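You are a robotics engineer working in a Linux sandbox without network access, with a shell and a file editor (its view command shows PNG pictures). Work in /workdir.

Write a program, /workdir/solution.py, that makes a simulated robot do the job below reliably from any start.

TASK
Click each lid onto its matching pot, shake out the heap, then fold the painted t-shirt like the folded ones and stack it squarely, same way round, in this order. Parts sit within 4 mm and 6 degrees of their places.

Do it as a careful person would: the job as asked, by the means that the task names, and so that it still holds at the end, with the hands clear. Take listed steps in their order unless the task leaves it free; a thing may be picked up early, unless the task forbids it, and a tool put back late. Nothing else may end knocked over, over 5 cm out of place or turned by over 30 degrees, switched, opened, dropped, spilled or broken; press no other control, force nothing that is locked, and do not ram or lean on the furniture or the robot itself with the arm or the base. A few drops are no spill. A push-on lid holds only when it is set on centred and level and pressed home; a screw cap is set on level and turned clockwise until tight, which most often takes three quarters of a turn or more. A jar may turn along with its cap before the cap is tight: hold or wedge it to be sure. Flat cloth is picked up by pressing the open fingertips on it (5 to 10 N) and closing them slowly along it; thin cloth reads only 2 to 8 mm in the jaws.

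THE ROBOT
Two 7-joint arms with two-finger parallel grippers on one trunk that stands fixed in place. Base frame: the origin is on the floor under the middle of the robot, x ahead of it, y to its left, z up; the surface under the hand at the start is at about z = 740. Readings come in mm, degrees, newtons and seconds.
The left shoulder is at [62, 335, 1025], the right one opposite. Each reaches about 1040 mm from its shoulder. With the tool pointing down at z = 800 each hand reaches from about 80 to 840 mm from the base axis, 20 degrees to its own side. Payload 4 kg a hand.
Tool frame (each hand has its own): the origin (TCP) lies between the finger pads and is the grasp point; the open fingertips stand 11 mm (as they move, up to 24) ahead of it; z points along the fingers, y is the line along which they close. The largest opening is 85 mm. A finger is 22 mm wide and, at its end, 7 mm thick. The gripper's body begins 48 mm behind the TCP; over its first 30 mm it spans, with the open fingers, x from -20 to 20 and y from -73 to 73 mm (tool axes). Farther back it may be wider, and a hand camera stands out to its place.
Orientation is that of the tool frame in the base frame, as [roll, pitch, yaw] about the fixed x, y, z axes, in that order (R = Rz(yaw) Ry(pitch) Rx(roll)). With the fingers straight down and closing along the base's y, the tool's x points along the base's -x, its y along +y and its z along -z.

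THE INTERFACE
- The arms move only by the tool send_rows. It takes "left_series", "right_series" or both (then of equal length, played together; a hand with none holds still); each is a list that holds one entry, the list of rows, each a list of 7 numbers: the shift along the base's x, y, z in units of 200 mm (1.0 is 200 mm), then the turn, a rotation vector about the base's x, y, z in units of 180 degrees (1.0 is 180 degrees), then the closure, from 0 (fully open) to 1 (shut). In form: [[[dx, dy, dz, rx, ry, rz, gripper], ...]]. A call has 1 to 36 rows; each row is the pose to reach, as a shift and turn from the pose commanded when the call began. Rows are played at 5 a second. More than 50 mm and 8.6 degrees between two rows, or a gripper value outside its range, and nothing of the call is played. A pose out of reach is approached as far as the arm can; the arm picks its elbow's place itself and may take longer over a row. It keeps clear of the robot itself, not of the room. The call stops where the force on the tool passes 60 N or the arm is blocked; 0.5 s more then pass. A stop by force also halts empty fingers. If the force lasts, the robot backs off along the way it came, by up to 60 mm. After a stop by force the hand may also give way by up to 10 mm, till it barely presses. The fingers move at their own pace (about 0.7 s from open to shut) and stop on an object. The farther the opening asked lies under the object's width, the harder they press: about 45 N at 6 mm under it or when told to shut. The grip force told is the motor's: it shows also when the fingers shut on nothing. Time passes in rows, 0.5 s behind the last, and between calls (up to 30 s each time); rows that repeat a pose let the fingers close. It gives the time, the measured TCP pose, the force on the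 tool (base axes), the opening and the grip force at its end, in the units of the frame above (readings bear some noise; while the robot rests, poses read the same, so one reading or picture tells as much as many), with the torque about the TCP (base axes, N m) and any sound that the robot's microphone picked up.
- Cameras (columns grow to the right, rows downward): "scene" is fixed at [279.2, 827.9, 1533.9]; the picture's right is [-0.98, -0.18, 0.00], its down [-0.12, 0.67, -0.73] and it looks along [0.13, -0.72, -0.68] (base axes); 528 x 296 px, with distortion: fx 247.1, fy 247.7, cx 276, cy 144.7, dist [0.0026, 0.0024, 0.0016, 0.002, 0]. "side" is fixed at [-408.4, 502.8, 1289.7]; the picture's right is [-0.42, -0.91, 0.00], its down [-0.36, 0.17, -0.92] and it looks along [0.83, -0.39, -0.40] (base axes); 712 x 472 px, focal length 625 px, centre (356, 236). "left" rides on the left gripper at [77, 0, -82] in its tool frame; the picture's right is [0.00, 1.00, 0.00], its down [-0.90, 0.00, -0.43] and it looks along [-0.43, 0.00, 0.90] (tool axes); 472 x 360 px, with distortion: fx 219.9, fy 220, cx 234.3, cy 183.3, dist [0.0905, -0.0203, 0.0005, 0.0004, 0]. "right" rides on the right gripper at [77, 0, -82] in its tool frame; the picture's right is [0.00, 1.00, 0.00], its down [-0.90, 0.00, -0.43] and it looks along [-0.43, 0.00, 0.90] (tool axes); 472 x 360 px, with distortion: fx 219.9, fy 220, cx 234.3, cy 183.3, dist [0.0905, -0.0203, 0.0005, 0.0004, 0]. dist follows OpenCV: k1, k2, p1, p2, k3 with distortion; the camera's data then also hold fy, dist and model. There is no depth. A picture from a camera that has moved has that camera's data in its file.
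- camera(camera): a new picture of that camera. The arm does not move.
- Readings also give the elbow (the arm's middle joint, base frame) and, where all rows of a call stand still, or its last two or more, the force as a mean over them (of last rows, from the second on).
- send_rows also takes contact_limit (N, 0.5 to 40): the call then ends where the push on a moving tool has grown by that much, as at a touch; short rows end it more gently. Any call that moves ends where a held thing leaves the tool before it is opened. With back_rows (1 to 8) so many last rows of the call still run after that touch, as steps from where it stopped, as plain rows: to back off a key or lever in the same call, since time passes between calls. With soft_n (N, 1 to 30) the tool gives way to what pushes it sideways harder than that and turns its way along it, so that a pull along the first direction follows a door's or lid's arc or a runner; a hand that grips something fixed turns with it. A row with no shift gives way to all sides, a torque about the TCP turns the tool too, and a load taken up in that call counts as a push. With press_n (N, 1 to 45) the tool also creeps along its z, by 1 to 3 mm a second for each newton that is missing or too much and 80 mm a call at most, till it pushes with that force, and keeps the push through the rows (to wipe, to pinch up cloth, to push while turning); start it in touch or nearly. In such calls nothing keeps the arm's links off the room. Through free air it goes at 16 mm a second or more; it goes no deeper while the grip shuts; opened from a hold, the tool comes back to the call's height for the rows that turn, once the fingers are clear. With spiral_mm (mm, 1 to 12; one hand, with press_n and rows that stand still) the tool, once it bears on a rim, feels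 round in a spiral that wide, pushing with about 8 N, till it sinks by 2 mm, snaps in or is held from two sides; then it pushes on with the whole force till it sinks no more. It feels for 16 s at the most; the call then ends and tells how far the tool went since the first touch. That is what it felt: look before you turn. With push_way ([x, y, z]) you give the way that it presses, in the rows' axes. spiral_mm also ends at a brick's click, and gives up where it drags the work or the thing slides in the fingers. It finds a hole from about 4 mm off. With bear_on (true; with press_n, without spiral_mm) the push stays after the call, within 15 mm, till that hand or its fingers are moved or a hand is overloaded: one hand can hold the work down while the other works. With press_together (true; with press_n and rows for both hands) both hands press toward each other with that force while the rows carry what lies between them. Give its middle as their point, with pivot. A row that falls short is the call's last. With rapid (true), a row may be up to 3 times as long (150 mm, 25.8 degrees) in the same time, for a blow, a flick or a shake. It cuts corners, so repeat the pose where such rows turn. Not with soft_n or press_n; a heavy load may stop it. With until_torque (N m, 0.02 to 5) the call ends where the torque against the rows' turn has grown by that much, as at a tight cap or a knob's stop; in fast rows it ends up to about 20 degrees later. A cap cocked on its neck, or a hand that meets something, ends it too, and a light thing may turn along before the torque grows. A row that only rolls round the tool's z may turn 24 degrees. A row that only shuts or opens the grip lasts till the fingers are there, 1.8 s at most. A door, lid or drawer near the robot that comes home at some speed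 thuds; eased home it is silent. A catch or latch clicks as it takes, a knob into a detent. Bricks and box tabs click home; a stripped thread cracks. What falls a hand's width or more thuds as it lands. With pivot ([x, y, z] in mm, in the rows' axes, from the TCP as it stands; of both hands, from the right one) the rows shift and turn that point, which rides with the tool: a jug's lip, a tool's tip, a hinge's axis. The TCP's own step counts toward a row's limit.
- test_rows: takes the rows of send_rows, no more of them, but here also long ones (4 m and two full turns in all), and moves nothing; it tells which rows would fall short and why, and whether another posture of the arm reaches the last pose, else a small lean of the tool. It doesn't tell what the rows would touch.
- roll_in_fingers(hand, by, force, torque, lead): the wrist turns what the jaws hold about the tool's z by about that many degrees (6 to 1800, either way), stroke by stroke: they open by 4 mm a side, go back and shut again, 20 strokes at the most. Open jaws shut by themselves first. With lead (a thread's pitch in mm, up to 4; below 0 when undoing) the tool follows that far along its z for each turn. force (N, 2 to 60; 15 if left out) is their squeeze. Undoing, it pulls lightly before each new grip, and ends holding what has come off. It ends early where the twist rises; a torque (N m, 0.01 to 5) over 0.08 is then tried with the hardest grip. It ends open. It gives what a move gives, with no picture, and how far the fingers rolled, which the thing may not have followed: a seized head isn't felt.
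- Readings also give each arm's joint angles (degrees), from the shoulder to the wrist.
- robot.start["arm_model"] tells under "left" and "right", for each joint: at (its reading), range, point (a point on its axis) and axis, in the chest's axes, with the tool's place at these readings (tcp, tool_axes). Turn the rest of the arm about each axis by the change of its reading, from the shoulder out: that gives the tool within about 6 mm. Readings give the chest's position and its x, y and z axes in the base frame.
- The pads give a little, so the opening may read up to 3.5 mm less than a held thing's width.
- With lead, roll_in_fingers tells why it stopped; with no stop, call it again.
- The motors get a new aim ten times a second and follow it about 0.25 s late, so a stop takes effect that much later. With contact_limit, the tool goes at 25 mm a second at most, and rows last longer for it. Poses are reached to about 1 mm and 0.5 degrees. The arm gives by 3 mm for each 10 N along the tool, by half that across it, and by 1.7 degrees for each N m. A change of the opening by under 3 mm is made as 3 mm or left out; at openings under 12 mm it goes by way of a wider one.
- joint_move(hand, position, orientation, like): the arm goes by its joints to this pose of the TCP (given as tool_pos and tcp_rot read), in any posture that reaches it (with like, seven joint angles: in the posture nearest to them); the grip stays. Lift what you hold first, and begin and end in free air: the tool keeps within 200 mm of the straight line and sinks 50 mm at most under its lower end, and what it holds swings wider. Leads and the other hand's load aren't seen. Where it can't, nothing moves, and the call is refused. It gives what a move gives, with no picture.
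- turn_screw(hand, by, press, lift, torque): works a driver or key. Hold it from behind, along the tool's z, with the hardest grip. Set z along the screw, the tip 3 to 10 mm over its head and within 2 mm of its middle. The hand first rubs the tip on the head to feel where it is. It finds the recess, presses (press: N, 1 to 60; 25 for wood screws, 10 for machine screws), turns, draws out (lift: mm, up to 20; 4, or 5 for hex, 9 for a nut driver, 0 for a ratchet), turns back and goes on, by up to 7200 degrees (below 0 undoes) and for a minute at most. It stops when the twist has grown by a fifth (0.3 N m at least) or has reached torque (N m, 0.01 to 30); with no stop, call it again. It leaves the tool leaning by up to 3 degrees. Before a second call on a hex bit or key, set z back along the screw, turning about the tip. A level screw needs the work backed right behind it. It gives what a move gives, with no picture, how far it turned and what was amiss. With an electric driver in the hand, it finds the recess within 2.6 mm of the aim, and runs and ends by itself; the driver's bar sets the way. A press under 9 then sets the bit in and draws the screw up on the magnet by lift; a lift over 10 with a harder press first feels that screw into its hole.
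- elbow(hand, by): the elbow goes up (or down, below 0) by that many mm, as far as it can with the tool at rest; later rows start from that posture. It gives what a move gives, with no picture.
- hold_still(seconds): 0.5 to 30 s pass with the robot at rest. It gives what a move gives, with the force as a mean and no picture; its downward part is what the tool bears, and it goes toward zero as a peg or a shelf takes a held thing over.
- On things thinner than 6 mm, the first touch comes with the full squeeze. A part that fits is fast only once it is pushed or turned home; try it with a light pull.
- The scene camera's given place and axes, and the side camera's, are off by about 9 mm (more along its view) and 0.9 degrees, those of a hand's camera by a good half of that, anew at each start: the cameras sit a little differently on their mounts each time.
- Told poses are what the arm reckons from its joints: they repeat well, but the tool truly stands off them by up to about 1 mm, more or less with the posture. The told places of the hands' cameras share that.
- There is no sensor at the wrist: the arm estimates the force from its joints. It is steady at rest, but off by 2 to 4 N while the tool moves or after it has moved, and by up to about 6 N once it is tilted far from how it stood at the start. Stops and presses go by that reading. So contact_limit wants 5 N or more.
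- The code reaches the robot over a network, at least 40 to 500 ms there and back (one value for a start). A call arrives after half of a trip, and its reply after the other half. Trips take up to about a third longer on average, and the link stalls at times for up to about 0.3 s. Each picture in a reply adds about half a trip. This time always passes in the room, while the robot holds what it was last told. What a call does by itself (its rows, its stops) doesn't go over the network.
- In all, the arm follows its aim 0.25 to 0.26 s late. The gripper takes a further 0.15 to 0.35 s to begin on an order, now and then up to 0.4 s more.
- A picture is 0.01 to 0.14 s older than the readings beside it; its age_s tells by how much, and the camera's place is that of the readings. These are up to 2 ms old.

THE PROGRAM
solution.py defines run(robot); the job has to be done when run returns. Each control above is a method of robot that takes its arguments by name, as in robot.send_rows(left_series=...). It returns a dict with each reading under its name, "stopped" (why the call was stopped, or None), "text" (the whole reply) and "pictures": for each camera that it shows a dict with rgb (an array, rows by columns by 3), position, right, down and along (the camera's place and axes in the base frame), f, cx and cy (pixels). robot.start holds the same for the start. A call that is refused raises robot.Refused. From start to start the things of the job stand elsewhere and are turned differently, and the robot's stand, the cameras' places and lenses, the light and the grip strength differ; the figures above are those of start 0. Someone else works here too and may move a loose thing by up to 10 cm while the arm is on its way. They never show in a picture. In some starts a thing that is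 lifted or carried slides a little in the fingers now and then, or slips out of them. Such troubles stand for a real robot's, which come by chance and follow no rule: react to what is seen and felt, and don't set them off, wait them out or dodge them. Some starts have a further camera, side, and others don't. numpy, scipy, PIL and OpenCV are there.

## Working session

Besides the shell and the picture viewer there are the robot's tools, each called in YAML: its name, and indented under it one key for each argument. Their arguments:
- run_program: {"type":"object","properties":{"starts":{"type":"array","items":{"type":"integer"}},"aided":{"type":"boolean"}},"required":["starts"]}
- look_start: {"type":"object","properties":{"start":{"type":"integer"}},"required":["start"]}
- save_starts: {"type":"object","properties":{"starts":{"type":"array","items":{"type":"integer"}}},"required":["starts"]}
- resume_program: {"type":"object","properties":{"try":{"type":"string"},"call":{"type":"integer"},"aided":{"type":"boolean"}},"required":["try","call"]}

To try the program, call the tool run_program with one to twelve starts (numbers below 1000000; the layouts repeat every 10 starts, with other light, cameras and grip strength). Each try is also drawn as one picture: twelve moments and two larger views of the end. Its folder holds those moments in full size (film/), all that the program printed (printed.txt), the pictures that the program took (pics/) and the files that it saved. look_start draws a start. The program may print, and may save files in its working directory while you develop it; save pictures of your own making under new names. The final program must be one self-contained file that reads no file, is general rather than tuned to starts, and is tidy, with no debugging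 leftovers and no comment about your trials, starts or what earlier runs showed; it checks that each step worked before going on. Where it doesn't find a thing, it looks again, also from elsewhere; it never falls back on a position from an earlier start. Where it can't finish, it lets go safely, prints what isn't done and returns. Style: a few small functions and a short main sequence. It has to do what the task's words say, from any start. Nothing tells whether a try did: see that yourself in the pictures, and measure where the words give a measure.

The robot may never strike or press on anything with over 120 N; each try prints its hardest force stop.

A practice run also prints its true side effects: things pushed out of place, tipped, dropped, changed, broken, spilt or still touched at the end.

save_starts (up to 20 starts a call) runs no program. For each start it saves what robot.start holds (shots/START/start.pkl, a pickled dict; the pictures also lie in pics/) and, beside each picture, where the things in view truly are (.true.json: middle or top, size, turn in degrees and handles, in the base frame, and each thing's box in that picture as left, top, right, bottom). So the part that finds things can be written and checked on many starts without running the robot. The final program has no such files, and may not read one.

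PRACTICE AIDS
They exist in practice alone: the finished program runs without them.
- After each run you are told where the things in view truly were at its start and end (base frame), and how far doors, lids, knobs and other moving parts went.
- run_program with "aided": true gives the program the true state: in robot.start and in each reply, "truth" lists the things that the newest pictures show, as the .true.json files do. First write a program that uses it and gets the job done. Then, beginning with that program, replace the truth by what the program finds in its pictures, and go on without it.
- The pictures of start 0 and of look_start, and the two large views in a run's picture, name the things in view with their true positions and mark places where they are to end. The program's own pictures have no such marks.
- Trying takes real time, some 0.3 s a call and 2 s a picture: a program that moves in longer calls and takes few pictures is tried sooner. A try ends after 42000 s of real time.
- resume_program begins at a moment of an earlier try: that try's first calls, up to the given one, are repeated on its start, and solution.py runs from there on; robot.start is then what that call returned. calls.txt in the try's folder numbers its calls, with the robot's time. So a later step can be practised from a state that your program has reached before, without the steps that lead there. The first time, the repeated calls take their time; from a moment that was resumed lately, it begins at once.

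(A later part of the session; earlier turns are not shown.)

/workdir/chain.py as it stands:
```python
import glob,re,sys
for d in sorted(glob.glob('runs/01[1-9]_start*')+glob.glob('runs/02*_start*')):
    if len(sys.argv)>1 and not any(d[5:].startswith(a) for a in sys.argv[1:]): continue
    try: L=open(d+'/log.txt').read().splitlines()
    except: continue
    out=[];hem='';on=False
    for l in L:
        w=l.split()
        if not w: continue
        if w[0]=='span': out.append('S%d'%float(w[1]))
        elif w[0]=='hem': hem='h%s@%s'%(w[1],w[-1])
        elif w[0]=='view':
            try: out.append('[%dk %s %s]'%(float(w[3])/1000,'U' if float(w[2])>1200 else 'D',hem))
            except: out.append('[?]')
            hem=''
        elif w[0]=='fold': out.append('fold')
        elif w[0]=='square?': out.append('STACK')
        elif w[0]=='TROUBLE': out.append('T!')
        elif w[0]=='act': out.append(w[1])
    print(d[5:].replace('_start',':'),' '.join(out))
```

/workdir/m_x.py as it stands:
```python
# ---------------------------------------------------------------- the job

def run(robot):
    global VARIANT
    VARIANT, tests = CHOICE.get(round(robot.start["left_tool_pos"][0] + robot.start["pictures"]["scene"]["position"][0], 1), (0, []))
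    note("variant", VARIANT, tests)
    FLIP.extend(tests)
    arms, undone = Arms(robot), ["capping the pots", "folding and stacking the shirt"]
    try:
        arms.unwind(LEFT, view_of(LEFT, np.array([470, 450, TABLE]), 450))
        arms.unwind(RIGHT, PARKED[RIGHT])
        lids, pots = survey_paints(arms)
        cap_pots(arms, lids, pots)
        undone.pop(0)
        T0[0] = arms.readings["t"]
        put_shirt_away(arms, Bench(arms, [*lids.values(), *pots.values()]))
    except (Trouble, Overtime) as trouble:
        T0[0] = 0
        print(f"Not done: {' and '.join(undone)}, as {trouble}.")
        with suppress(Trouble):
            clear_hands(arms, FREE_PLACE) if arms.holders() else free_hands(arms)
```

```bash
cd /workdir; ls runs | tail -16; python chain.py 024; for s in 74 75 76 77 79 80 83 85 87 88 92; do echo "== $s"; grep -E "^(variant|TROUBLE|fold|square|packet final)" runs/024_start$s/log.txt | cut -c1-200; done
```

```text
020_start78
020_start82
021_start8
022_start8
024_start74
024_start75
024_start76
024_start77
024_start79
024_start80
024_start81
024_start83
024_start85
024_start87
024_start88
024_start92
024:74 [32k U ] S399 [112k U h2.1@1] CROSS [98k D h1.6@79] [115k U h2.4@3] [120k U h2.1@-1] [118k U h2.8@2] S423 [88k D h8.7@10] [102k D h2.1@3] [141k U h2.6@0] fold fold
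024:75 [32k U ] S415 [87k D h9.0@12] [98k U h3.4@2] T! [24k U ] S316 T! [31k D ] S348 [76k D h10.4@70] [55k D ] S336
024:76 [31k U ] S384 [114k D h9.3@14] [101k D h2.1@2] CROSS [88k D h2.8@78] CROSS [90k U h3.0@79] [111k U h5.6@-4] [106k U h6.0@-4] S393 [72k U h4.8@-44] [77k U h3.4@2] [79k U h4.0@-1] [77k U h4.2@-3] [78k U h4.5@2] S407
024:77 [32k U ] S400 [113k U h2.2@4] [137k U h2.8@0] fold fold STACK
024:79 [32k U ] S330 [78k D h9.9@-9] [101k D h2.7@-7] CROSS [99k U h2.0@82] [111k U h2.8@0] [114k U h3.3@3] [109k U h2.4@2] S349 [72k U h4.6@-58] [117k U h3.8@5] [116k U h4.4@1]
024:80 [31k U ] S392 [91k D h8.8@9] [103k U h2.1@-4] CROSS [95k D h2.6@80] [121k U h3.5@8] [126k U h4.6@-6] T! [34k U ] S416 [79k U h5.5@65] [126k U h4.7@-7] fold fold STACK
024:81 T! T!
024:83 [32k U ] S404 [95k D h8.9@12] [103k U h1.8@4] [138k U h3.3@0] fold fold STACK T! [27k U ] S268 [79k U h8.7@-4]
024:85 [31k U ] S406 [89k D h8.8@7] [102k D h1.6@-1] [140k U h2.3@1] fold fold T! STACK
024:87 [32k U ] S330 [90k D h9.2@-16] [99k D h2.6@-4] CROSS [86k U h2.5@81] [114k U h3.0@-4] [118k U h3.3@-3] [110k U h2.4@0] S356 [69k U h4.6@-52] [109k U h4.7@11] [117k U h5.3@0] [111k U h3.2@2] [111k U h4.4@-5]
024:88 [29k U ] S439 [98k D h8.6@4] [100k D h1.8@1] CROSS [92k D h2.0@79] [129k U h5.0@6] fold fold STACK T! [25k U ] T!
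024:92 [31k U ] S407 [112k U h2.3@9] CROSS [93k D h2.9@79] [119k U h6.6@0] S344 [72k D h9.9@27] [119k U h2.4@-85] [124k U h3.3@4] [127k U h3.2@-2] [128k U h4.0@1] [127k U h4.1@-1] S359 [92k U h9.6@13]
== 74
variant 1 ['face']
fold 796.9 [[-4, -2, -2, 0, 0, 0, 2, 1, 1, 1, 0, -2, -3, -5, -3, -6, -7, -7]] 7 449
fold 821.5 [[1, 3, 3, 6, 6, 6, 6, 6, 6, 6, 3, 3, 1, 1, 1, 1, 1, 1], [5, 5, 7, 7, 5, 5, 5, 5, 7, 7, 7, 10, 10, 10, 10, 10, 7, 7]] -4 446
== 75
variant 3 []
TROUBLE a hand did not get where it was sent: stopped in row 3 (right hand): the held thing left the tool; the commanded pose is now the measured one 395.45293513181275 {'left': array([ 6.20000000e+02
TROUBLE a hand did not get where it was sent: stopped in row 4 (left hand): the held thing left the tool; the commanded pose is now the measured one 280.3104509154287 {'left': array([ 620.        ,  2
== 76
variant 0 []
== 77
variant 1 []
fold 596.6 [[-14, -12, -9, -7, -2, 0, 0, 2, 2, -1, -1, -1, -1, -1, -1, -2, -4, -4]] 7 444
fold 627.9 [[8, 7, 7, 11, 10, 10, 9, 6, 5, 5, 4, 4, 3, 0, -1, -1, -4, -5], [0, -3, -4, -2, -2, -3, -3, -4, -5, -3, -1, -1, 0, 0, 2, 1, 3, 2]] -3 438
packet final 702.4 [ 383. -368.] 26.6 180 214 802.9 [-8. 73.]
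square? [1. 3.] [-2. -7.] 23 [ -90. -109.] [ 90. 105.]
== 79
variant 3 []
== 80
variant 0 ['face']
TROUBLE the fingers do not catch the cloth
fold 719.9 [[-9, -7, -5, -2, -1, -1, -1, 2, 2, 4, 1, 1, 2, 1, 4, -2, -6, -10]] 7 448
fold 741.5 [[-4, -4, 0, 0, 1, 0, 1, 1, 14, 1, -1, -3, -4, -4, 1, -1, -5, -8], [8, 1, 2, 6, 5, 5, 7, 8, 8, 7, 8, 5, 4, 5, 4, 2, 3, 1]] -8 435
packet final 799.2 [ 469. -265.] 12.7 184 220 809.9 [-24.  81.]
square? [18.  7.] [-17.   5.] 30 [-108. -112.] [ 81. 114.]
== 83
variant 1 []
fold 603.9 [[-10, -10, -10, -10, -5, -5, -5, -5, -8, -8, -8, -8, -8, -11, -9, -9, -9, -9]] 6 451
fold 627.0 [[9, 9, 7, 7, 11, 11, 9, 9, 14, 6, 1, -2, -2, -2, 1, -2, -2, -4], [10, 7, 7, 10, 10, 7, 7, 7, 7, 7, 7, 4, 4, 4, 4, 4, 4, 4]] -2 445
packet final 692.6 [ 461. -351.] -7.9 203 215 799.7 [-0. 83.]
square? [35.  3.] [-11.   7.] 20 [-123. -110.] [ 82. 108.]
TROUBLE the shirt is not to be seen
== 85
variant 0 ['yellow']
fold 717.0 [[-4, -3, -3, -4, -4, -3, -2, -2, -1, -3, -2, -4, -6, -5, -7, -9, -8, -8]] 8 446
fold 741.4 [[2, 1, -1, 0, -1, -1, -1, -1, 0, -2, -3, -2, -1, -3, -2, -3, -4, -2], [7, 5, 3, 5, 4, 4, 3, 3, 4, 3, 4, 5, 4, 4, 5, 4, 5, 4]] -2 436
TROUBLE no print shows on the pile
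packet final 817.6 [ 472. -358.] 0.0 195 225 797.7 [ 0. 78.]
square? [18. 15.] [-4.  4.] 19 [ -91. -105.] [106. 121.]
== 87
variant 3 []
== 88
variant 3 ['red']
fold 766.8 [[-7, -2, 3, 7, 9, 14, 16, 18, 20, 23, 22, 23, 23, 26, 20, 12, 9, -1]] 3 425
fold 794.3 [[1, 3, 2, 3, 2, 1, 0, 1, 1, 1, 0, 0, -2, 0, -1, -10, -18, -20], [7, 4, 2, 1, -2, -3, -4, -3, -2, -3, -1, 0, 1, 3, 4, 5, 7, 7]] -10 426
packet final 864.0 [ 490. -202.] 4.7 203 226 801.7 [-30.  73.]
square? [14. 13.] [-24.   2.] 23 [-102. -106.] [102. 121.]
TROUBLE the shirt is not to be seen
TROUBLE the shirt hangs in a bunch
== 92
variant 1 ['face']
```

```bash
cd /workdir; grep -v -E "^(elbow|raised|unwound)" runs/024_start81/log.txt | cut -c1-260 | head -40; ls runs/024_start81 runs/024_start81/pics | head -12
```

```text
variant 3 ['face']
stayed red False 0 False [338.2 329.6 785.8] [-0.4  0.   0.6] [1.6 3.5]
hollow? red [0.9  0.93 0.91]
stayed red True 0 False [427.4 468.9 757.7] [-0.2  0.3 -0.7] [-0.  0.]
grasp left (-10, 0) 38.9 [-1.6, 0.8, 0.9] [259.0, 525.1, 1340.0]
TROUBLE a hand did not get where it was sent: stopped in row 5 (left hand): the held thing left the tool; the commanded pose is now the measured one 8.511513715790933 {'left': array([292.08278106, 333.56960683, 848.79908982, -10.        ,
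         1.63104099,   3.48018644,  28.        ])}
trouble a hand did not get where it was sent: stopped in row 5 (left hand): the held thing left the tool; the commanded pose is now the measured one 8.511513715790933 {'left': array([292.08278106, 333.56960683, 848.79908982, -10.        ,
         1.63104099,   3.48018644,  28.        ])}
TROUBLE the red lid is not to be found
runs/024_start81:
calls.txt
film
film.png
log.txt
pics
printed.txt
solution.py

runs/024_start81/pics:
000_left.json
000_left.png
```

```bash
cd /workdir && ls runs | tail -20 && wc -l src/*.py m_x.py && cat src/h_spread.py
```

```text
020_start70
020_start71
020_start72
020_start73
020_start78
020_start82
021_start8
022_start8
024_start74
024_start75
024_start76
024_start77
024_start79
024_start80
024_start81
024_start83
024_start85
024_start87
024_start88
024_start92
  123 src/a_head.py
  125 src/b_arms.py
   82 src/c_pics.py
  130 src/d_discs.py
  250 src/e_lids.py
  122 src/f_cloth_view.py
  111 src/g_cloth_moves.py
  263 src/h_spread.py
  112 src/i_fold.py
    3 src/y_choice.py
   88 src/y_debug.py
   21 m_x.py
 1430 total
# ---------------------------------------------------------------- the bench

def overhead(hand, x, y, z=1290, lean=25):
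    """The pose that has the camera over this place; with a lean of 25 it looks straight down."""
    return reachable(hand, pose([x, y, z] - attitude(0, (lean, 0)).apply(CAMERA_IN_TOOL), 0, (lean, 0)))


def look_down(arms, places):
    arms.travel({hand: overhead(hand, *place) for hand, place in places.items()})
    return [arms.picture(hand) for hand in places]


def folded_in(view):
    """The middle of the most rectangular thing of a folded shirt's size that shows the print, or None."""
    labels, count = ndimage.label(cv2.morphologyEx(np.uint8(view.things), cv2.MORPH_OPEN, disk(25)))
    best, found = 0.84, None
    for mask in (labels == k + 1 for k in range(count)):
        middle, sides, _ = cv2.minAreaRect(np.float32(outline_of(mask)))
        fill = area(mask) / max(np.prod(sides), 1)
        if fill > best and 150 < min(sides) and max(sides) < 290 and area(mask & view.sky) > 1000:
            best, found = fill, np.array(middle)
    return found


class Pile:
    """The folded shirts at a place: their frame, size and outline, and the sky of the topmost print."""

    def __init__(self, arms, place, name="pile"):
        pictures = [look_down(arms, {RIGHT: (min(place[0] + 85, 700), y, 1230, 0)})[0] for y in (max(place[1] - 90, -400), place[1] + 160)]
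        around = np.linalg.norm(WORKTOP.xy - place, axis=2) < 190
        views = [TopView([picture], TABLE + 40) for picture in pictures]
        skies = [view.sky & view.things & around for view in views]
        skies = [hull_of(sky & largest(cv2.dilate(np.uint8(sky), disk(20)))) for sky in skies]
        keep(None, around, [place], name)
        if not all(1000 < area(sky) < 9000 for sky in skies):
            raise Trouble("no print shows on the pile")
        eyes = np.array([picture["position"] for picture in pictures])
        spots = np.array([WORKTOP.xy[sky].mean(0) for sky in skies])
        slopes = (eyes[:, :2] - spots) / (eyes[:, 2:] - TABLE - 40)
        rise = np.clip((spots[1] - spots[0])[1] / (slopes[0] - slopes[1])[1], -40, 120)
        self.top, self.sky = TABLE + 40 + rise, spots[0] + rise * slopes[0]
        things = np.all([TopView([picture], self.top).things for picture in pictures], 0)
        self.mask = largest(cv2.morphologyEx(np.uint8(things & around), cv2.MORPH_OPEN, disk(8)))
        middle, _, angle = cv2.minAreaRect(np.float32(outline_of(self.mask)))
        self.frame = Frame(middle, nearest_turn(angle, bearing(middle - self.sky), 90))
        self.width, self.length = np.ptp(self.frame.local(outline_of(self.mask)), axis=0)
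        note("packet", name, arms.readings["t"], np.round(middle), round(self.frame.bearing, 1), round(self.width), round(self.length), round(self.top, 1), self.frame.local(self.sky).round())


class Bench:
    """What stands on the table besides the shirt, and where there is room to work."""

    def __init__(self, arms, paints):
        self.paints = np.min([np.linalg.norm(WORKTOP.xy - disc.centre[:2], axis=2) for disc in paints], 0) < 55
        self.wall = WORKTOP.xy[self.find_pile(arms).table][:, 1].min() - 15
        left_limit, right_limit = min(disc.centre[1] for disc in paints) - 35, WORKTOP.xy[self.pile.mask][:, 1].max()
        self.middle = min(np.clip(right_limit + 205, 30, 140), left_limit - 200)
        note("bench", self.middle, self.wall)

    def find_pile(self, arms):
        """Measure the pile; returns the view in which it was found."""
        arms.park(LEFT)
        for x, y in ((540, -300), (440, -120), (620, -200)):
            view = TopView(look_down(arms, {RIGHT: (x, y, 1290, 0)}), TABLE + 40)
            if (place := folded_in(view)) is not None:
                with suppress(Trouble):
                    self.pile = Pile(arms, place)
                    return view
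        raise Trouble("the pile is not to be seen")

    def look_for_shirt(self, arms, places):
        """A top view from these places, and the shirt's mask in it."""
        taken = self.paints | (depth_in(self.pile.mask) > -32)
        for places in (places, {hand: (620, 300 * SIDE[hand]) for hand in HANDS if hand not in arms.holders()}):
            view = TopView(look_down(arms, places))
            shirt = largest(cv2.morphologyEx(np.uint8(view.things & ~taken), cv2.MORPH_OPEN, disk(8)))
            if area(shirt) > 20000:
                return view, shirt
        raise Trouble("the shirt is not to be seen")

    def look(self, arms):
        return self.look_for_shirt(arms, {LEFT: (500, self.middle + 160), RIGHT: (540, self.middle - 160, 1280, 0)})

    def shows_shirt(self, arms):
        """Whether the shirt lies on the table rather than on the pile."""
        with suppress(Trouble):
            return bool(self.look(arms))


# ---------------------------------------------------------------- spreading the shirt

HALF_OPEN = 62000.0


def pinch_tips(arms, bench, shirt, tips):
    """Pinch the cloth just inside these tips of its outline; farther in where that catches too little."""
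    for inset in (27, 42, 55):
        goals = {}
        for hand, tip in tips.items():
            inward = unit(WORKTOP.xy[shirt & (np.linalg.norm(WORKTOP.xy - tip, axis=2) < 2 * inset)].mean(0) - tip)
            goals[hand] = easy_pinch(hand, tip + inset * inward, bearing(inward) + 90, bench.wall)
        with suppress(Trouble):
            pinch(arms, goals, forces=[7])
        thin = [hand for hand in tips if hand in arms.holders() and arms.gap(hand) < 2.2 and inset < 40]
        if thin:
            let_go(arms, thin)
        tips = {hand: tip for hand, tip in tips.items() if hand not in arms.holders()}
        if not tips:
            return
    raise Trouble("the fingers do not catch the cloth")


def outlying_tip(shirt, bench, hand):
    """The tip that sticks out farthest, of those that are easy to get at."""
    edge, middle = outline_of(shirt), WORKTOP.xy[shirt].mean(0)
    stretch = np.linalg.norm(edge - SHOULDER[hand][:2], axis=1)
    merit = np.linalg.norm(edge - middle, axis=1) - 0.5 * np.maximum(stretch - 700, 0) - 2 * np.maximum(bench.wall + 35 - edge[:, 1], 0)
    return edge[np.argmax(merit)]


def take_far_tip(arms, bench, holder):
    """Shake what one hand holds, trail it over the table and take its farthest tip with the other."""
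    free, side = OTHER[holder], SIDE[holder]
    arms.travel({free: overhead(free, 520, -side * 330, 1200, 15)})
    hang(arms, {holder: (660, side * 150)}, TABLE + 540)
    shake(arms, [holder])
    lay(arms, {holder: (730, side * 290)}, side * 90, 450, z=TABLE + 70, drag=1.1)
    view, shirt = bench.look_for_shirt(arms, {free: (540, -side * 140, 1200)})
    edge = outline_of(shirt)
    spans = np.linalg.norm(edge - arms.at(holder)[:2], axis=1) * (side * edge[:, 1] < 200)
    keep(view, shirt, [edge[np.argmax(spans)]])
    if spans.max() < 230:
        raise Trouble("the shirt hangs in a bunch")
    pinch_tips(arms, bench, shirt, {free: edge[np.argmax(spans)]})


def half_span(arms):
    return np.linalg.norm(arms.at(LEFT)[:2] - arms.at(RIGHT)[:2]) / 2


def lay_by_tips(arms, bench):
    """Lift the shirt by the two held tips, pull it taut, shake it and lay it out away from the robot."""
    hang(arms, {hand: (620, bench.middle + SIDE[hand] * (half_span(arms) - 5)) for hand in HANDS}, TABLE + 430)
    arms.move({hand: but(arms.at(hand), by=(0, SIDE[hand] * 40, 0)) for hand in HANDS}, step=10, contact_limit=5)
    half = half_span(arms) - 4
    shake(arms, HANDS)
    lay(arms, {hand: (780, bench.middle + SIDE[hand] * half) for hand in HANDS}, 0, 340)
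    let_go(arms, HANDS)


def open_heap(arms, bench, shirt):
    """Open the shirt, however it lies, by two tips; the first gives way to a third where they span too little."""
    x, y = WORKTOP.xy[shirt].mean(0)
    hand = LEFT if y > 0 else RIGHT
    arms.park(OTHER[hand])
    view, shirt = bench.look_for_shirt(arms, {hand: (np.clip(x - 150, 480, 600), np.clip(y, -330, 330))})
    tip = outlying_tip(shirt, bench, hand)
    keep(view, shirt, [tip])
    pinch_tips(arms, bench, shirt, {hand: tip})
    take_far_tip(arms, bench, hand)
    note("span", 2 * half_span(arms))
    if half_span(arms) < 170:
        let_go(arms, [hand])
        take_far_tip(arms, bench, OTHER[hand])
    lay_by_tips(arms, bench)


def open_diagonal(arms, bench, shirt):
    """A shirt that was laid out by a cuff and a hem corner shows its other cuff as a sharp corner toward the robot."""
    edge = outline_of(shirt)
    bluntness = WORKTOP.at(cv2.filter2D(np.float32(shirt), -1, disk(45) / disk(45).sum()), edge)
    cuff = edge[np.argmin(edge[:, 0] + 400 * bluntness + 1000 * (edge[:, 0] > edge[:, 0].min() + 80))]
    other = edge[np.argmax(np.linalg.norm(edge - cuff, axis=1))]
    keep(None, shirt, [cuff, other])
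    pinch_tips(arms, bench, shirt, dict(zip(HANDS, sorted([cuff, other], key=lambda tip: -tip[1]))))
    lay_by_tips(arms, bench)


def hem_corner(shirt, hem, side):
    """A place just inside the hem's corner."""
    edge = outline_of(shirt)
    near = edge[np.argsort(np.linalg.norm(edge - hem.place(np.array(HEM_CORNER) * [side, 1]), axis=1))[:30]]
    return near[np.argmax(hem.local(near) @ [side, 1])] + 18 * hem.up - 26 * side * hem.across


def hem_pinches(bench, left, right):
    """The hands' pinches at these corners, leaning apart where one is behind the other; None if the arms would cross or fall short."""
    yaw = nearest_turn(bearing(left - right) - 90, 0)
    apart = np.interp(abs(yaw), (40, 70), (0, 20))
    goals = {hand: easy_pinch(hand, corner, yaw, bench.wall, 360, (0, -apart * SIDE[hand])) for hand, corner in zip(HANDS, (left, right))}
    if left[1] > right[1] - 60 and all(goal is not None for goal in goals.values()):
        return goals


def lay_crosswise(arms, bench, half):
    """Lay the held hem down along x, where either hand can take either corner."""
    stages = ((590, 115, 460, -45), (570, 115, 235, -70), (560, -125, 38, -95))
    arms.move({hand: [pose([*turned((0, SIDE[hand] * half), turn) + (x, bench.middle + y), TABLE + z], arms.at(hand)[3] + turn, (10, -18 * SIDE[hand]), 0)
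                      for x, y, z, turn in stages] for hand in HANDS}, step=42)
    note("act", "CROSS", arms.readings["t"], [arms.gap(h) for h in HANDS])
    snap(arms)


def lay_by_hem(arms, bench, shirt, hem, face_up):
    """Lay the shirt out face up with its hem toward the robot; where the arms would have to cross for that, turn it half way."""
    left, right = (hem_corner(shirt, hem, SIDE[hand] * (1 if face_up else -1)) for hand in HANDS)
    half, direct = np.linalg.norm(left - right) / 2, hem_pinches(bench, left, right)
    keep(None, shirt, [left, right])
    pinch(arms, direct or hem_pinches(bench, right, left))
    hang(arms, {hand: (620, bench.middle + SIDE[hand] * (half - 5)) for hand in HANDS}, TABLE + 530)
    shake(arms, HANDS)
    if direct:
        lay(arms, {hand: (365, bench.middle + SIDE[hand] * half) for hand in HANDS}, 180, 440)
    else:
        lay_crosswise(arms, bench, half - 2)
    let_go(arms, HANDS)


def hem_of(shirt):
    """The shirt's frame as its hem gives it, if the hem lies open toward the robot or else to one side; otherwise None."""
    for most_turn, most_miss in ((35, 4.5), (125, 6.5)) * bool(area(shirt) > HALF_OPEN):
        hem, miss = match_outline(shirt, HEM_PART, most_turn)
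        note("hem", round(miss, 1), hem.origin.round(), round(hem.bearing))
        if miss < most_miss:
            return hem


def flat_frame(shirt, hem):
    """The shirt's frame if it lies flat from hem to collar and from cuff to cuff; else None."""
    top, miss = match_outline(shirt, TOP_PART, 90)
    spine = top.origin - hem.place(HEM)
    frame = Frame(top.origin, bearing(spine))
    sleeves = [half_widths(shirt, frame, side, [125])[0] for side in (-1, 1)]
    note("flat?", round(miss, 1), top.origin.round(), round(top.bearing), np.linalg.norm(spine).round(), round(bearing(spine)), np.round(sleeves))
    straight = abs(frame.bearing) < 15 and abs(top.bearing - frame.bearing) < 12
    if miss < 5 and straight and abs(np.linalg.norm(spine) - HEM[1]) < 25 and min(sleeves) > 170:
        return frame


def spread_shirt(arms, bench):
    """Shake the shirt out till it lies flat and face up; returns its frame."""
    hem_lays = tip_lays = 0
    for _ in range(14):
        view, shirt = bench.look(arms)
        hem, print_area = hem_of(shirt), area(view.printed & shirt)
        note("view", arms.readings["t"], print_area, area(shirt))
        if hem and print_area > 1200 and (frame := flat_frame(shirt, hem)):
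            keep(view, shirt, [frame.origin], "flat")
            return frame
        try:
            if hem and hem_lays < 4:
                hem_lays, tip_lays = hem_lays + 1, 0
                lay_by_hem(arms, bench, shirt, hem, (print_area > 100) != wrong_face())
            elif 0 < tip_lays < 3 and area(shirt) > HALF_OPEN:
                tip_lays += 1
                open_diagonal(arms, bench, shirt)
            else:
                hem_lays, tip_lays = 0, 1
                open_heap(arms, bench, shirt)
        except Trouble:
            clear_hands(arms, (600, bench.middle))
    raise Trouble("the shirt does not come to lie flat")
```

```bash
cd /workdir && cat src/g_cloth_moves.py src/i_fold.py
```

```text
# ---------------------------------------------------------------- handling cloth

PINCH_GAP = 36.0
HAND_CORNERS = np.array([[x, side * y, z] for x, y, z in ((100, 45, -85), (0, 62, -40), (0, 48, -250), (-48, 0, -250)) for side in (-1, 1)])


def pinch_pose(hand, place, yaw, slant=0, z=TABLE, gap=PINCH_GAP):
    """Both open fingertips on the cloth, the tool leaning across them by the slant, or as nearly as it reaches."""
    for lean in sorted(range(-48, 49, 2), key=lambda lean: abs(lean - slant)):
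        tip = attitude(yaw, lean * heading(yaw)).apply([np.clip(-lean, -9, 9), 0, tip_ahead(gap)])
        goal = pose([*place, z] - tip, yaw, lean * heading(yaw), gap)
        if abs(overreach(hand, goal[:3], goal[4:6])) < 1:
            return goal


def easy_pinch(hand, place, yaw, wall, period=180, lean=(0, 0)):
    """A pinch with this yaw, give or take the period, and this lean, as nearly as reach and the wall allow."""
    def cost(goal):
        corners = goal[:3] + attitude(goal[3], goal[4:6]).apply(HAND_CORNERS)
        cramped = max(0, wall + 20 - corners[:, 1].min(), TABLE + 25 - corners[:, 2].min())
        awkward = max(0, abs(goal[3] - bearing(place - SHOULDER[hand][:2])) - 135)
        return (0.5 * abs(nearest_turn(goal[3] - yaw, 0, period)) + np.hypot(*goal[4:6] - lean) + 0.02 * abs(goal[3] - 15 * SIDE[hand])
                + awkward + 2 * cramped)

    turns = nearest_turn(yaw, 0, 15) + np.arange(-120, 121, 15)
    goals = [pinch_pose(hand, place, turn, slant) for turn in turns for slant in (-24, -12, 0, 12, 24)]
    return min((goal for goal in goals if goal is not None), key=cost, default=None)


def check_held(arms, hands):
    if not set(hands) <= set(arms.holders()):
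        raise Trouble("the cloth is not in the fingers")


def jaw_rows(start, gaps, still):
    """Poses in which the fingertips stay level and the finger on the side `still` stays in its place."""
    closing = heading(start[3] + 90)
    aside = np.r_[closing * np.sign(closing @ still), 0]
    return [but(start, gap=gap, by=(start[6] - gap) / 2 * aside - (tip_ahead(gap) - tip_ahead(start[6])) * pointing(start[4:6])) for gap in gaps]


def pinch(arms, goals, still=(0, 0), forces=(7, 9, 10), wait=4):
    """Press the open fingertips on the cloth for so many rows and close them along it; harder where they catch none."""
    if not goals or any(goal is None for goal in goals.values()):
        raise Trouble("the shirt is out of reach")
    if list(goals) == [RIGHT] and goals[RIGHT][1] < -300:
        arms.travel({RIGHT: but(goals[RIGHT], y=-150, z=TABLE + 250)})  # turning the hand swings the elbow: do it away from the wall
    arms.travel({hand: but(goal, by=(0, 0, 50)) for hand, goal in goals.items()}, TABLE + 150)
    empty, gap = list(goals), max(goal[6] for goal in goals.values())
    for force in forces:
        arms.move({hand: [but(goals[hand], by=(0, 0, 20)), but(goals[hand], by=(0, 0, 8))] for hand in empty}, step=30)
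        gaps = [gap] * wait + [*np.linspace(gap, 0, int(gap / 8) + 1), 0, 0]
        arms.play({hand: jaw_rows(arms.at(hand), gaps, still) for hand in empty}, press_n=force, push_way=[0, 0, -1])
        note("pinch", arms.readings["t"], *[(h, g.round().tolist(), (arms.at(h) - g)[:3].round(1).tolist(), arms.gap(h), arms.readings[h + "_force"]) for h, g in goals.items() if h in empty], arms.readings["stopped"])
        snap(arms)
        empty = [hand for hand in empty if hand not in arms.holders()]
        if not empty:
            return
        let_go(arms, empty)
    raise Trouble("the fingers do not catch the cloth")


def let_go(arms, hands, outward=(0, 0), sweep=0):
    """Open the fingers outward, push the pinched ridge over by the sweep and lift clear."""
    opening = {hand: jaw_rows(arms.at(hand), (12, 24, PINCH_GAP, PINCH_GAP), -np.asarray(outward)) for hand in hands}
    over = sweep * np.asarray(outward)
    arms.move({hand: rows + [but(rows[-1], by=(*over, 0)), but(rows[-1], by=(*over, 70))] for hand, rows in opening.items()}, step=[12] * 5 + [45])


def shake(arms, hands):
    swings = [(0, 0, 70), (0, 0, -50)] * 2 + [(-60, 0, 0), (50, 0, 0), (-50, 0, 0), (0, 0, 0), (0, 0, 0)]
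    arms.play({hand: [reachable(hand, but(arms.at(hand), by=by)) for by in swings] for hand in hands}, rapid=True)
    note("shaken", arms.readings["t"], [arms.gap(h) for h in hands])
    snap(arms)
    check_held(arms, hands)


def hang(arms, places, height):
    """Lift what the hands hold until it hangs free under these places."""
    turn = nearest_turn(90 - bearing(arms.at(LEFT) - arms.at(RIGHT)), 0)
    yaws = {hand: np.clip(arms.at(hand)[3] + turn, -110, 110) if len(places) == 2 else 0 for hand in places}
    arms.move({hand: [but(arms.at(hand), by=(0, 0, 130)), pose([*place, height], yaws[hand], (20, 0), 0)]
               for hand, place in places.items()}, step=[45, 60])


def lay(arms, ends, way, length, z=TABLE + 35, drag=1.2):
    """Let hanging cloth touch the table and draw it out flat, the hands ending over these places."""
    back = np.r_[-drag * length * heading(way), length]
    low = {hand: pose([*end, z], arms.at(hand)[3], (0, 0), 0) for hand, end in ends.items()}
    arms.move({hand: [but(goal, by=back + [0, 0, 15]), but(goal, by=back), goal] for hand, goal in low.items()}, step=[60, 10, 42])
    note("laid", arms.readings["t"], [arms.gap(h) for h in ends])
    snap(arms)


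def clear_hands(arms, place):
    """Take the hands away from each other, and leave at this place whatever cloth they hold."""
    holder = arms.holders()[-1:]
    for hand in (hand for hand in HANDS if hand not in holder):
        if arms.grip[hand] == 0:
            let_go(arms, [hand])
        now = arms.at(hand)
        aside = but(now, y=SIDE[hand] * max(SIDE[hand] * now[1], 250), z=max(now[2], TABLE + 220))
        arms.move({hand: [but(now, by=(0, 0, 30)), aside]})
        arms.park(hand)
    for hand in holder:
        hang(arms, {hand: place}, TABLE + 450)
        arms.move({hand: but(arms.at(hand), by=(80, 0, -370))})
        let_go(arms, [hand])
        arms.park(hand)


# ---------------------------------------------------------------- folding and stacking

FOLD_ROWS, TUCK_ROWS = np.arange(55, 411, 20), (52, 414)


def fold_line(pile):
    """How far from the middle line the sides are folded; the strip spreads again a little as it hangs."""
    return pile.width / 2 - 7


def tuck_side(arms, frame, side, pile):
    """Lift the shirt along a fold line and lay it back with the side beyond that line underneath."""
    far, near = frame.place([(side * fold_line(pile), row) for row in TUCK_ROWS])
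    inward, height = -side * frame.across, CUFF_TOP[0] - pile.width / 2 - 10
    skew = np.clip((far[1] - 40) / 4, 0, 25)  # keeps the right elbow away from the left wrist
    pinch(arms, {LEFT: pinch_pose(LEFT, near, frame.bearing, 20), RIGHT: pinch_pose(RIGHT, far, frame.bearing + skew)}, inward)
    held = {hand: arms.at(hand) for hand in HANDS}

    def swing(stages, step):
        arms.move({hand: [but(p, by=(*(along * inward), up), lean=p[4:6] - [0, up / 10 * (hand == LEFT)]) for along, up in stages]
                   for hand, p in held.items()}, step=step)

    reach = height + (25 if VARIANT >> (side > 0) & 1 else -5 * (side > 0))
    swing([(15, 25), (reach, height)], 30)
    snap(arms)
    check_held(arms, HANDS)
    swing([(reach, height), (77, 80), (16, 22), (-4, 9)], [20, 20, 20, 10])
    let_go(arms, HANDS, -inward)


def along_folds(arms, bench, frame, sides):
    """Check the folded sides; returns the frame that lies along them, and the cloth's mask."""
    view, shirt = bench.look(arms)
    offsets = np.array([side * (half_widths(shirt, frame, side, FOLD_ROWS) - fold_line(bench.pile)) for side in sides])
    slope, shift = np.polyfit(FOLD_ROWS, offsets.mean(0), 1)
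    top, bottom = ends_of(shirt, frame)
    keep(view, shirt, frame.place([(0, 0)]), f"fold{len(sides)}")
    note("fold", arms.readings["t"], offsets.round().astype(int).tolist(), round(top), round(bottom))
    if np.abs(offsets - shift - slope * FOLD_ROWS).max() > 22 or abs(bottom - top - HEM[1]) > 30 or area(view.printed & shirt) < 1200:
        raise Trouble("a side of the shirt is not folded straight")
    if len(sides) == 1:  # share the fold's error between the width and the collar's place
        across, down = np.percentile(frame.local(WORKTOP.xy[view.printed & shirt]), [2, 98], axis=0).mean(0)
        note("print", across, down, shift + slope * down)
        shift += (across - shift - slope * down) / 2
    return Frame(frame.place((shift, top)), frame.bearing - np.degrees(np.arctan(slope))), shirt


def halve_onto_pile(arms, frame, strip, pile):
    """Lift the strip by its middle, so that it hangs doubled, and draw it onto the pile with the collar on top."""
    line = pile.length + 17
    grips = {hand: frame.place((SIDE[hand] * (half_widths(strip, frame, SIDE[hand], [line])[0] - 14), line)) for hand in HANDS}
    pinch(arms, {hand: pinch_pose(hand, grip, frame.bearing + 90 * SIDE[hand], -24 * (hand == LEFT), gap=OPEN) for hand, grip in grips.items()}, frame.up, (9, 10, 10))
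    held = {hand: but(arms.at(hand), by=(*(2 * SIDE[hand] * frame.across), 0)) for hand in HANDS}
    goal = Frame(pile.frame.place((0, -pile.length / 2 - 16)), pile.frame.bearing)
    rise, hangs, drag = pile.top - TABLE + 12, line - OPEN / 2 - 5, 1.3

    def carry(to, stages, step):
        turn = to.bearing - frame.bearing
        arms.move({hand: [pose([*to.place(frame.local(p[:2]) - [0, beyond]), p[2] + rise + up], p[3] + turn, turned(p[4:6], turn), 0)
                          for beyond, up in stages] for hand, p in held.items()}, step=step)
        note("carried", [arms.gap(h) for h in HANDS], [arms.readings[h + "_elbow"] for h in HANDS]); snap(arms)
        check_held(arms, HANDS)

    carry(frame, [(0, hangs + 45)], 30)
    carry(goal, [(drag * hangs, hangs + 30)] * 4, 35)
    carry(goal, [(drag * share * hangs, share * hangs) for share in (0.95, 0.15, 0)], [15, 22, 12])
    let_go(arms, HANDS, -goal.up, OPEN / 2 - 18)


def lies_squarely(arms, pile):
    """Whether the pile has grown by a shirt that keeps to its edges and shows the print in the same place."""
    arms.park(LEFT)
    stack = Pile(arms, pile.frame.origin, "final")
    beyond = np.abs(pile.frame.local(outline_of(stack.mask))).max(0) - [pile.width / 2, pile.length / 2]
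    off = pile.frame.local(stack.sky) - pile.frame.local(pile.sky)
    note("square?", beyond.round(), off.round(), round(stack.top - pile.top), pile.frame.local(outline_of(stack.mask)).min(0).round(), pile.frame.local(outline_of(stack.mask)).max(0).round())
    inspect(arms, pile)
    return beyond.max() < 19 and np.abs(off).max() < 20 and 8 < stack.top - pile.top < 45 and not redo_once()


def take_off_pile(arms, bench):
    """Pinch the shirt where it lies on the pile, and leave it in the middle of the table."""
    arms.park(LEFT)
    pinch(arms, {RIGHT: pinch_pose(RIGHT, bench.pile.frame.place((0, -40)), 0, z=bench.pile.top + 35, gap=60)}, wait=24)
    clear_hands(arms, (600, bench.middle))
    bench.find_pile(arms)


def fold_sides(arms, bench, frame):
    """Fold the flat shirt into a strip as wide as the pile; returns the strip's frame and mask."""
    arms.park(LEFT)
    for sides in ([-1], [-1, 1]):
        tuck_side(arms, frame, sides[-1], bench.pile)
        frame, strip = along_folds(arms, bench, frame, sides)
    return frame, strip


def put_shirt_away(arms, bench):
    """Spread, fold and stack the shirt; after a mishap, begin again."""
    for attempt in range(6):
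        try:
            if attempt and not bench.shows_shirt(arms):
                take_off_pile(arms, bench)
            frame, strip = fold_sides(arms, bench, spread_shirt(arms, bench))
            bench.find_pile(arms)
            halve_onto_pile(arms, frame, strip, bench.pile)
            if lies_squarely(arms, bench.pile):
                return
        except Trouble:
            clear_hands(arms, (600, bench.middle))
    raise Trouble("the shirt does not come to lie squarely on the pile")
```

```bash
cd /workdir && cat src/f_cloth_view.py m_x.py; cat v3.py chain.py
```

```text
# ---------------------------------------------------------------- seeing cloth

# Half the outline of the flat shirt: across from its middle line, and down from the collar's top.
NECK, COLLAR, COLLAR_BASE, SHOULDER_POINT = (0, 16), (50, 0), (56, 16), (132, 46)
CUFF_TOP, CUFF_BOTTOM, UNDERARM, HEM_CORNER, HEM = (245, 123), (186, 207), (151, 187), (155, 435), (0, 435)
HEM_PART = [HEM, HEM_CORNER, (153, 330)]
TOP_PART = [NECK, (30, 12), COLLAR, COLLAR_BASE, SHOULDER_POINT, (150, 58)]
WORKTOP = Plan((200, -760), (1040, 620), 2.5)


def disk(mm, plan=WORKTOP):
    return cv2.getStructuringElement(cv2.MORPH_ELLIPSE, (2 * round(mm / plan.step) + 1,) * 2)


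def largest(mask):
    labels, count = ndimage.label(mask)
    return labels == 1 + np.argmax(np.bincount(labels.ravel(), minlength=2)[1:])


def hull_of(mask):
    corners = cv2.convexHull(np.argwhere(mask)[:, ::-1].astype(np.int32)) if mask.any() else np.zeros((1, 2), np.int32)
    return cv2.fillConvexPoly(np.zeros(mask.shape, np.uint8), corners, 1) > 0


def depth_in(mask, plan=WORKTOP):
    """For each cell, how far inside the mask it lies (below 0 outside)."""
    mask = np.uint8(mask)
    return plan.step * (cv2.distanceTransform(mask, cv2.DIST_L2, 5) - cv2.distanceTransform(1 - mask, cv2.DIST_L2, 5) + 0.5 - mask)


def tints(picture):
    """How much warmer, and how much greener, than the bare table each pixel is."""
    logs = np.log(cv2.GaussianBlur(without_fingers(picture, picture["rgb"]), (0, 0), 0.6) + 4)
    warmth, green = logs[..., 0] - logs[..., 2], logs[..., 1] - logs[..., ::2].mean(2)
    table = Plan((330, -480), (980, 480), 10)
    warm_values, green_values = table.of(picture, warmth, TABLE), table.of(picture, green, TABLE)
    wood = warm_values > np.nanpercentile(warm_values, 80) - 0.1
    return warmth - np.median(warm_values[wood]), green - np.median(green_values[wood])


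class TopView:
    """What lies on the table, seen from above as if it lay at one height."""

    def __init__(self, pictures, z=TABLE + 3):
        maps = np.array([[WORKTOP.of(picture, tint, z) for tint in tints(picture)] for picture in pictures])
        (warmth, green), (count, _) = mean_of_views(maps)
        self.printed, self.sky = green > 0.13, cv2.morphologyEx(np.uint8(warmth < -0.33), cv2.MORPH_OPEN, disk(3)) > 0
        surely = cv2.dilate(cv2.morphologyEx(np.uint8(warmth < -0.165), cv2.MORPH_OPEN, disk(3)), disk(8)) > 0
        pale = (warmth < -0.12) & surely | self.printed | (green < -0.15)
        self.table = hull_of(largest(cv2.morphologyEx(np.uint8((count > 0) & ~pale), cv2.MORPH_OPEN, disk(10))))
        pale = cv2.morphologyEx(np.uint8(pale) & cv2.erode(np.uint8(self.table), disk(12)), cv2.MORPH_CLOSE, disk(3))
        self.things = cv2.morphologyEx(np.uint8(ndimage.binary_fill_holes(pale)), cv2.MORPH_OPEN, disk(5)) > 0


def outline_of(mask):
    return WORKTOP.place(max(cv2.findContours(np.uint8(mask), cv2.RETR_EXTERNAL, cv2.CHAIN_APPROX_NONE)[0], key=len)[:, 0, ::-1])


def both_sides(half):
    """Points every 5 mm along a half outline and its mirror image, and their normals."""
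    half = np.array(half, float)
    legs = [np.linspace(a, b, max(2, int(np.linalg.norm(b - a) / 5)), endpoint=False) for a, b in zip(half, half[1:])]
    points = np.vstack(legs)
    normals = np.vstack([[turned(unit(leg[1] - leg[0]), 90)] * len(leg) for leg in legs])
    normals *= np.sign(normals[0] @ (points[0] - [0, 220]))
    return np.vstack([points, points * [-1, 1]]), np.vstack([normals, normals * [-1, 1]])


class Frame:
    """Where a shirt lies: the place of its collar's top and the bearing from hem to collar."""

    def __init__(self, origin, bearing_up):
        self.origin, self.bearing = np.array(origin, float), bearing_up
        self.up, self.across = heading(bearing_up), heading(bearing_up + 90)

    def place(self, points):
        return self.origin + np.asarray(points, float) @ [self.across, -self.up]

    def local(self, places):
        return (np.asarray(places) - self.origin) @ np.transpose([self.across, -self.up])


def match_outline(mask, half, most_turn):
    """Lay a part of the shirt's outline on the mask's edge, turned by so much at most; returns its frame and its mean miss."""
    depth, edge = depth_in(mask), outline_of(mask)
    points, normals = both_sides(half)

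    def misses(x):
        frame = Frame(x[:2], x[2])
        inner, outer = (WORKTOP.at(depth, frame.place((points + side * normals) * [x[3], 1])) for side in (-6, 6))
        return np.r_[(inner + outer) / 2, (inner - outer - 12) / 2]

    guesses = []
    for i in range(0, len(edge), 3):
        along = bearing(edge[(i + 22) % len(edge)] - edge[i - 22])
        for up in (along - 90, along + 90):
            if abs(nearest_turn(up, 0)) < most_turn:
                guesses.append(np.r_[edge[i] + half[0][1] * heading(up), up, 0.97])
    guesses.sort(key=lambda x: np.minimum(np.abs(misses(x)), 25).mean())
    bounds = [-np.inf] * 3 + [0.86], [np.inf] * 3 + [1.03]
    fit = min((least_squares(misses, x, bounds=bounds, x_scale=[3, 3, 1, 0.02], loss="soft_l1", f_scale=3, ftol=1e-3)
               for x in guesses[:8]), key=lambda f: f.cost)
    return Frame(fit.x[:2], nearest_turn(fit.x[2], 0)), 2 * np.abs(fit.fun).mean()


def half_widths(mask, frame, side, rows):
    """How far from the middle line the mask reaches on one side, at these distances below the collar."""
    across, down = frame.local(outline_of(mask)).T
    return np.array([(side * across[np.abs(down - row) < 10]).max(initial=0) for row in rows])


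def ends_of(mask, frame):
    """How far below the frame's origin the mask begins and ends, near the middle line."""
    across, down = frame.local(outline_of(mask)).T
    down = down[np.abs(across) < 75]
    return down.min(initial=np.inf), down.max(initial=-np.inf)


def area(mask):
    return mask.sum() * WORKTOP.step ** 2


# ---------------------------------------------------------------- the job

def run(robot):
    global VARIANT
    VARIANT, tests = CHOICE.get(round(robot.start["left_tool_pos"][0] + robot.start["pictures"]["scene"]["position"][0], 1), (0, []))
    note("variant", VARIANT, tests)
    FLIP.extend(tests)
    arms, undone = Arms(robot), ["capping the pots", "folding and stacking the shirt"]
    try:
        arms.unwind(LEFT, view_of(LEFT, np.array([470, 450, TABLE]), 450))
        arms.unwind(RIGHT, PARKED[RIGHT])
        lids, pots = survey_paints(arms)
        cap_pots(arms, lids, pots)
        undone.pop(0)
        T0[0] = arms.readings["t"]
        put_shirt_away(arms, Bench(arms, [*lids.values(), *pots.values()]))
    except (Trouble, Overtime) as trouble:
        T0[0] = 0
        print(f"Not done: {' and '.join(undone)}, as {trouble}.")
        with suppress(Trouble):
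            clear_hands(arms, FREE_PLACE) if arms.holders() else free_hands(arms)
# usage: v3.py RUN start:idx,... -> top views with outline and marks
import sys
from v import *
from v2 import enh
ims=[];lab=[]
P=Plan((330,-330),(940,360),float(sys.argv[3]) if len(sys.argv)>3 else 3.0)
for it in sys.argv[2].split(','):
    s,r=it.split(':'); V=pickle.load(open(f'runs/{sys.argv[1]}_start{s}/views.pkl','rb')); a,b=(r.split('-')*2)[:2]
    for i in range(int(a),min(int(b)+1,len(V))):
        v=V[i]; im=enh(topim(v['pics'][-1:] if len(v['marks'])==1 else v['pics'],P,mode='near')); sh=np.unpackbits(v['shirt'])[:WORKTOP.xy[...,0].size].reshape(WORKTOP.xy.shape[:2])
        for m in outline_of(sh)[::3]:
            q=((m-P.low)/P.step).round().astype(int); cv2.circle(im,(int(q[1]),int(q[0])),0,(0,0,255),-1)
        for m in v['marks']:
            q=((m-P.low)/P.step).round().astype(int); cv2.circle(im,(int(q[1]),int(q[0])),3,(255,0,0),-1)
        ims.append(im[::-1,::-1]); lab.append(f'{s}:{i}')
save('a.png',tile(ims,int(sys.argv[4]) if len(sys.argv)>4 else 4,lab))
import glob,re,sys
for d in sorted(glob.glob('runs/01[1-9]_start*')+glob.glob('runs/02*_start*')):
    if len(sys.argv)>1 and not any(d[5:].startswith(a) for a in sys.argv[1:]): continue
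    try: L=open(d+'/log.txt').read().splitlines()
    except: continue
    out=[];hem='';on=False
    for l in L:
        w=l.split()
        if not w: continue
        if w[0]=='span': out.append('S%d'%float(w[1]))
        elif w[0]=='hem': hem='h%s@%s'%(w[1],w[-1])
        elif w[0]=='view':
            try: out.append('[%dk %s %s]'%(float(w[3])/1000,'U' if float(w[2])>1200 else 'D',hem))
            except: out.append('[?]')
            hem=''
        elif w[0]=='fold': out.append('fold')
        elif w[0]=='square?': out.append('STACK')
        elif w[0]=='TROUBLE': out.append('T!')
        elif w[0]=='act': out.append(w[1])
    print(d[5:].replace('_start',':'),' '.join(out))
```

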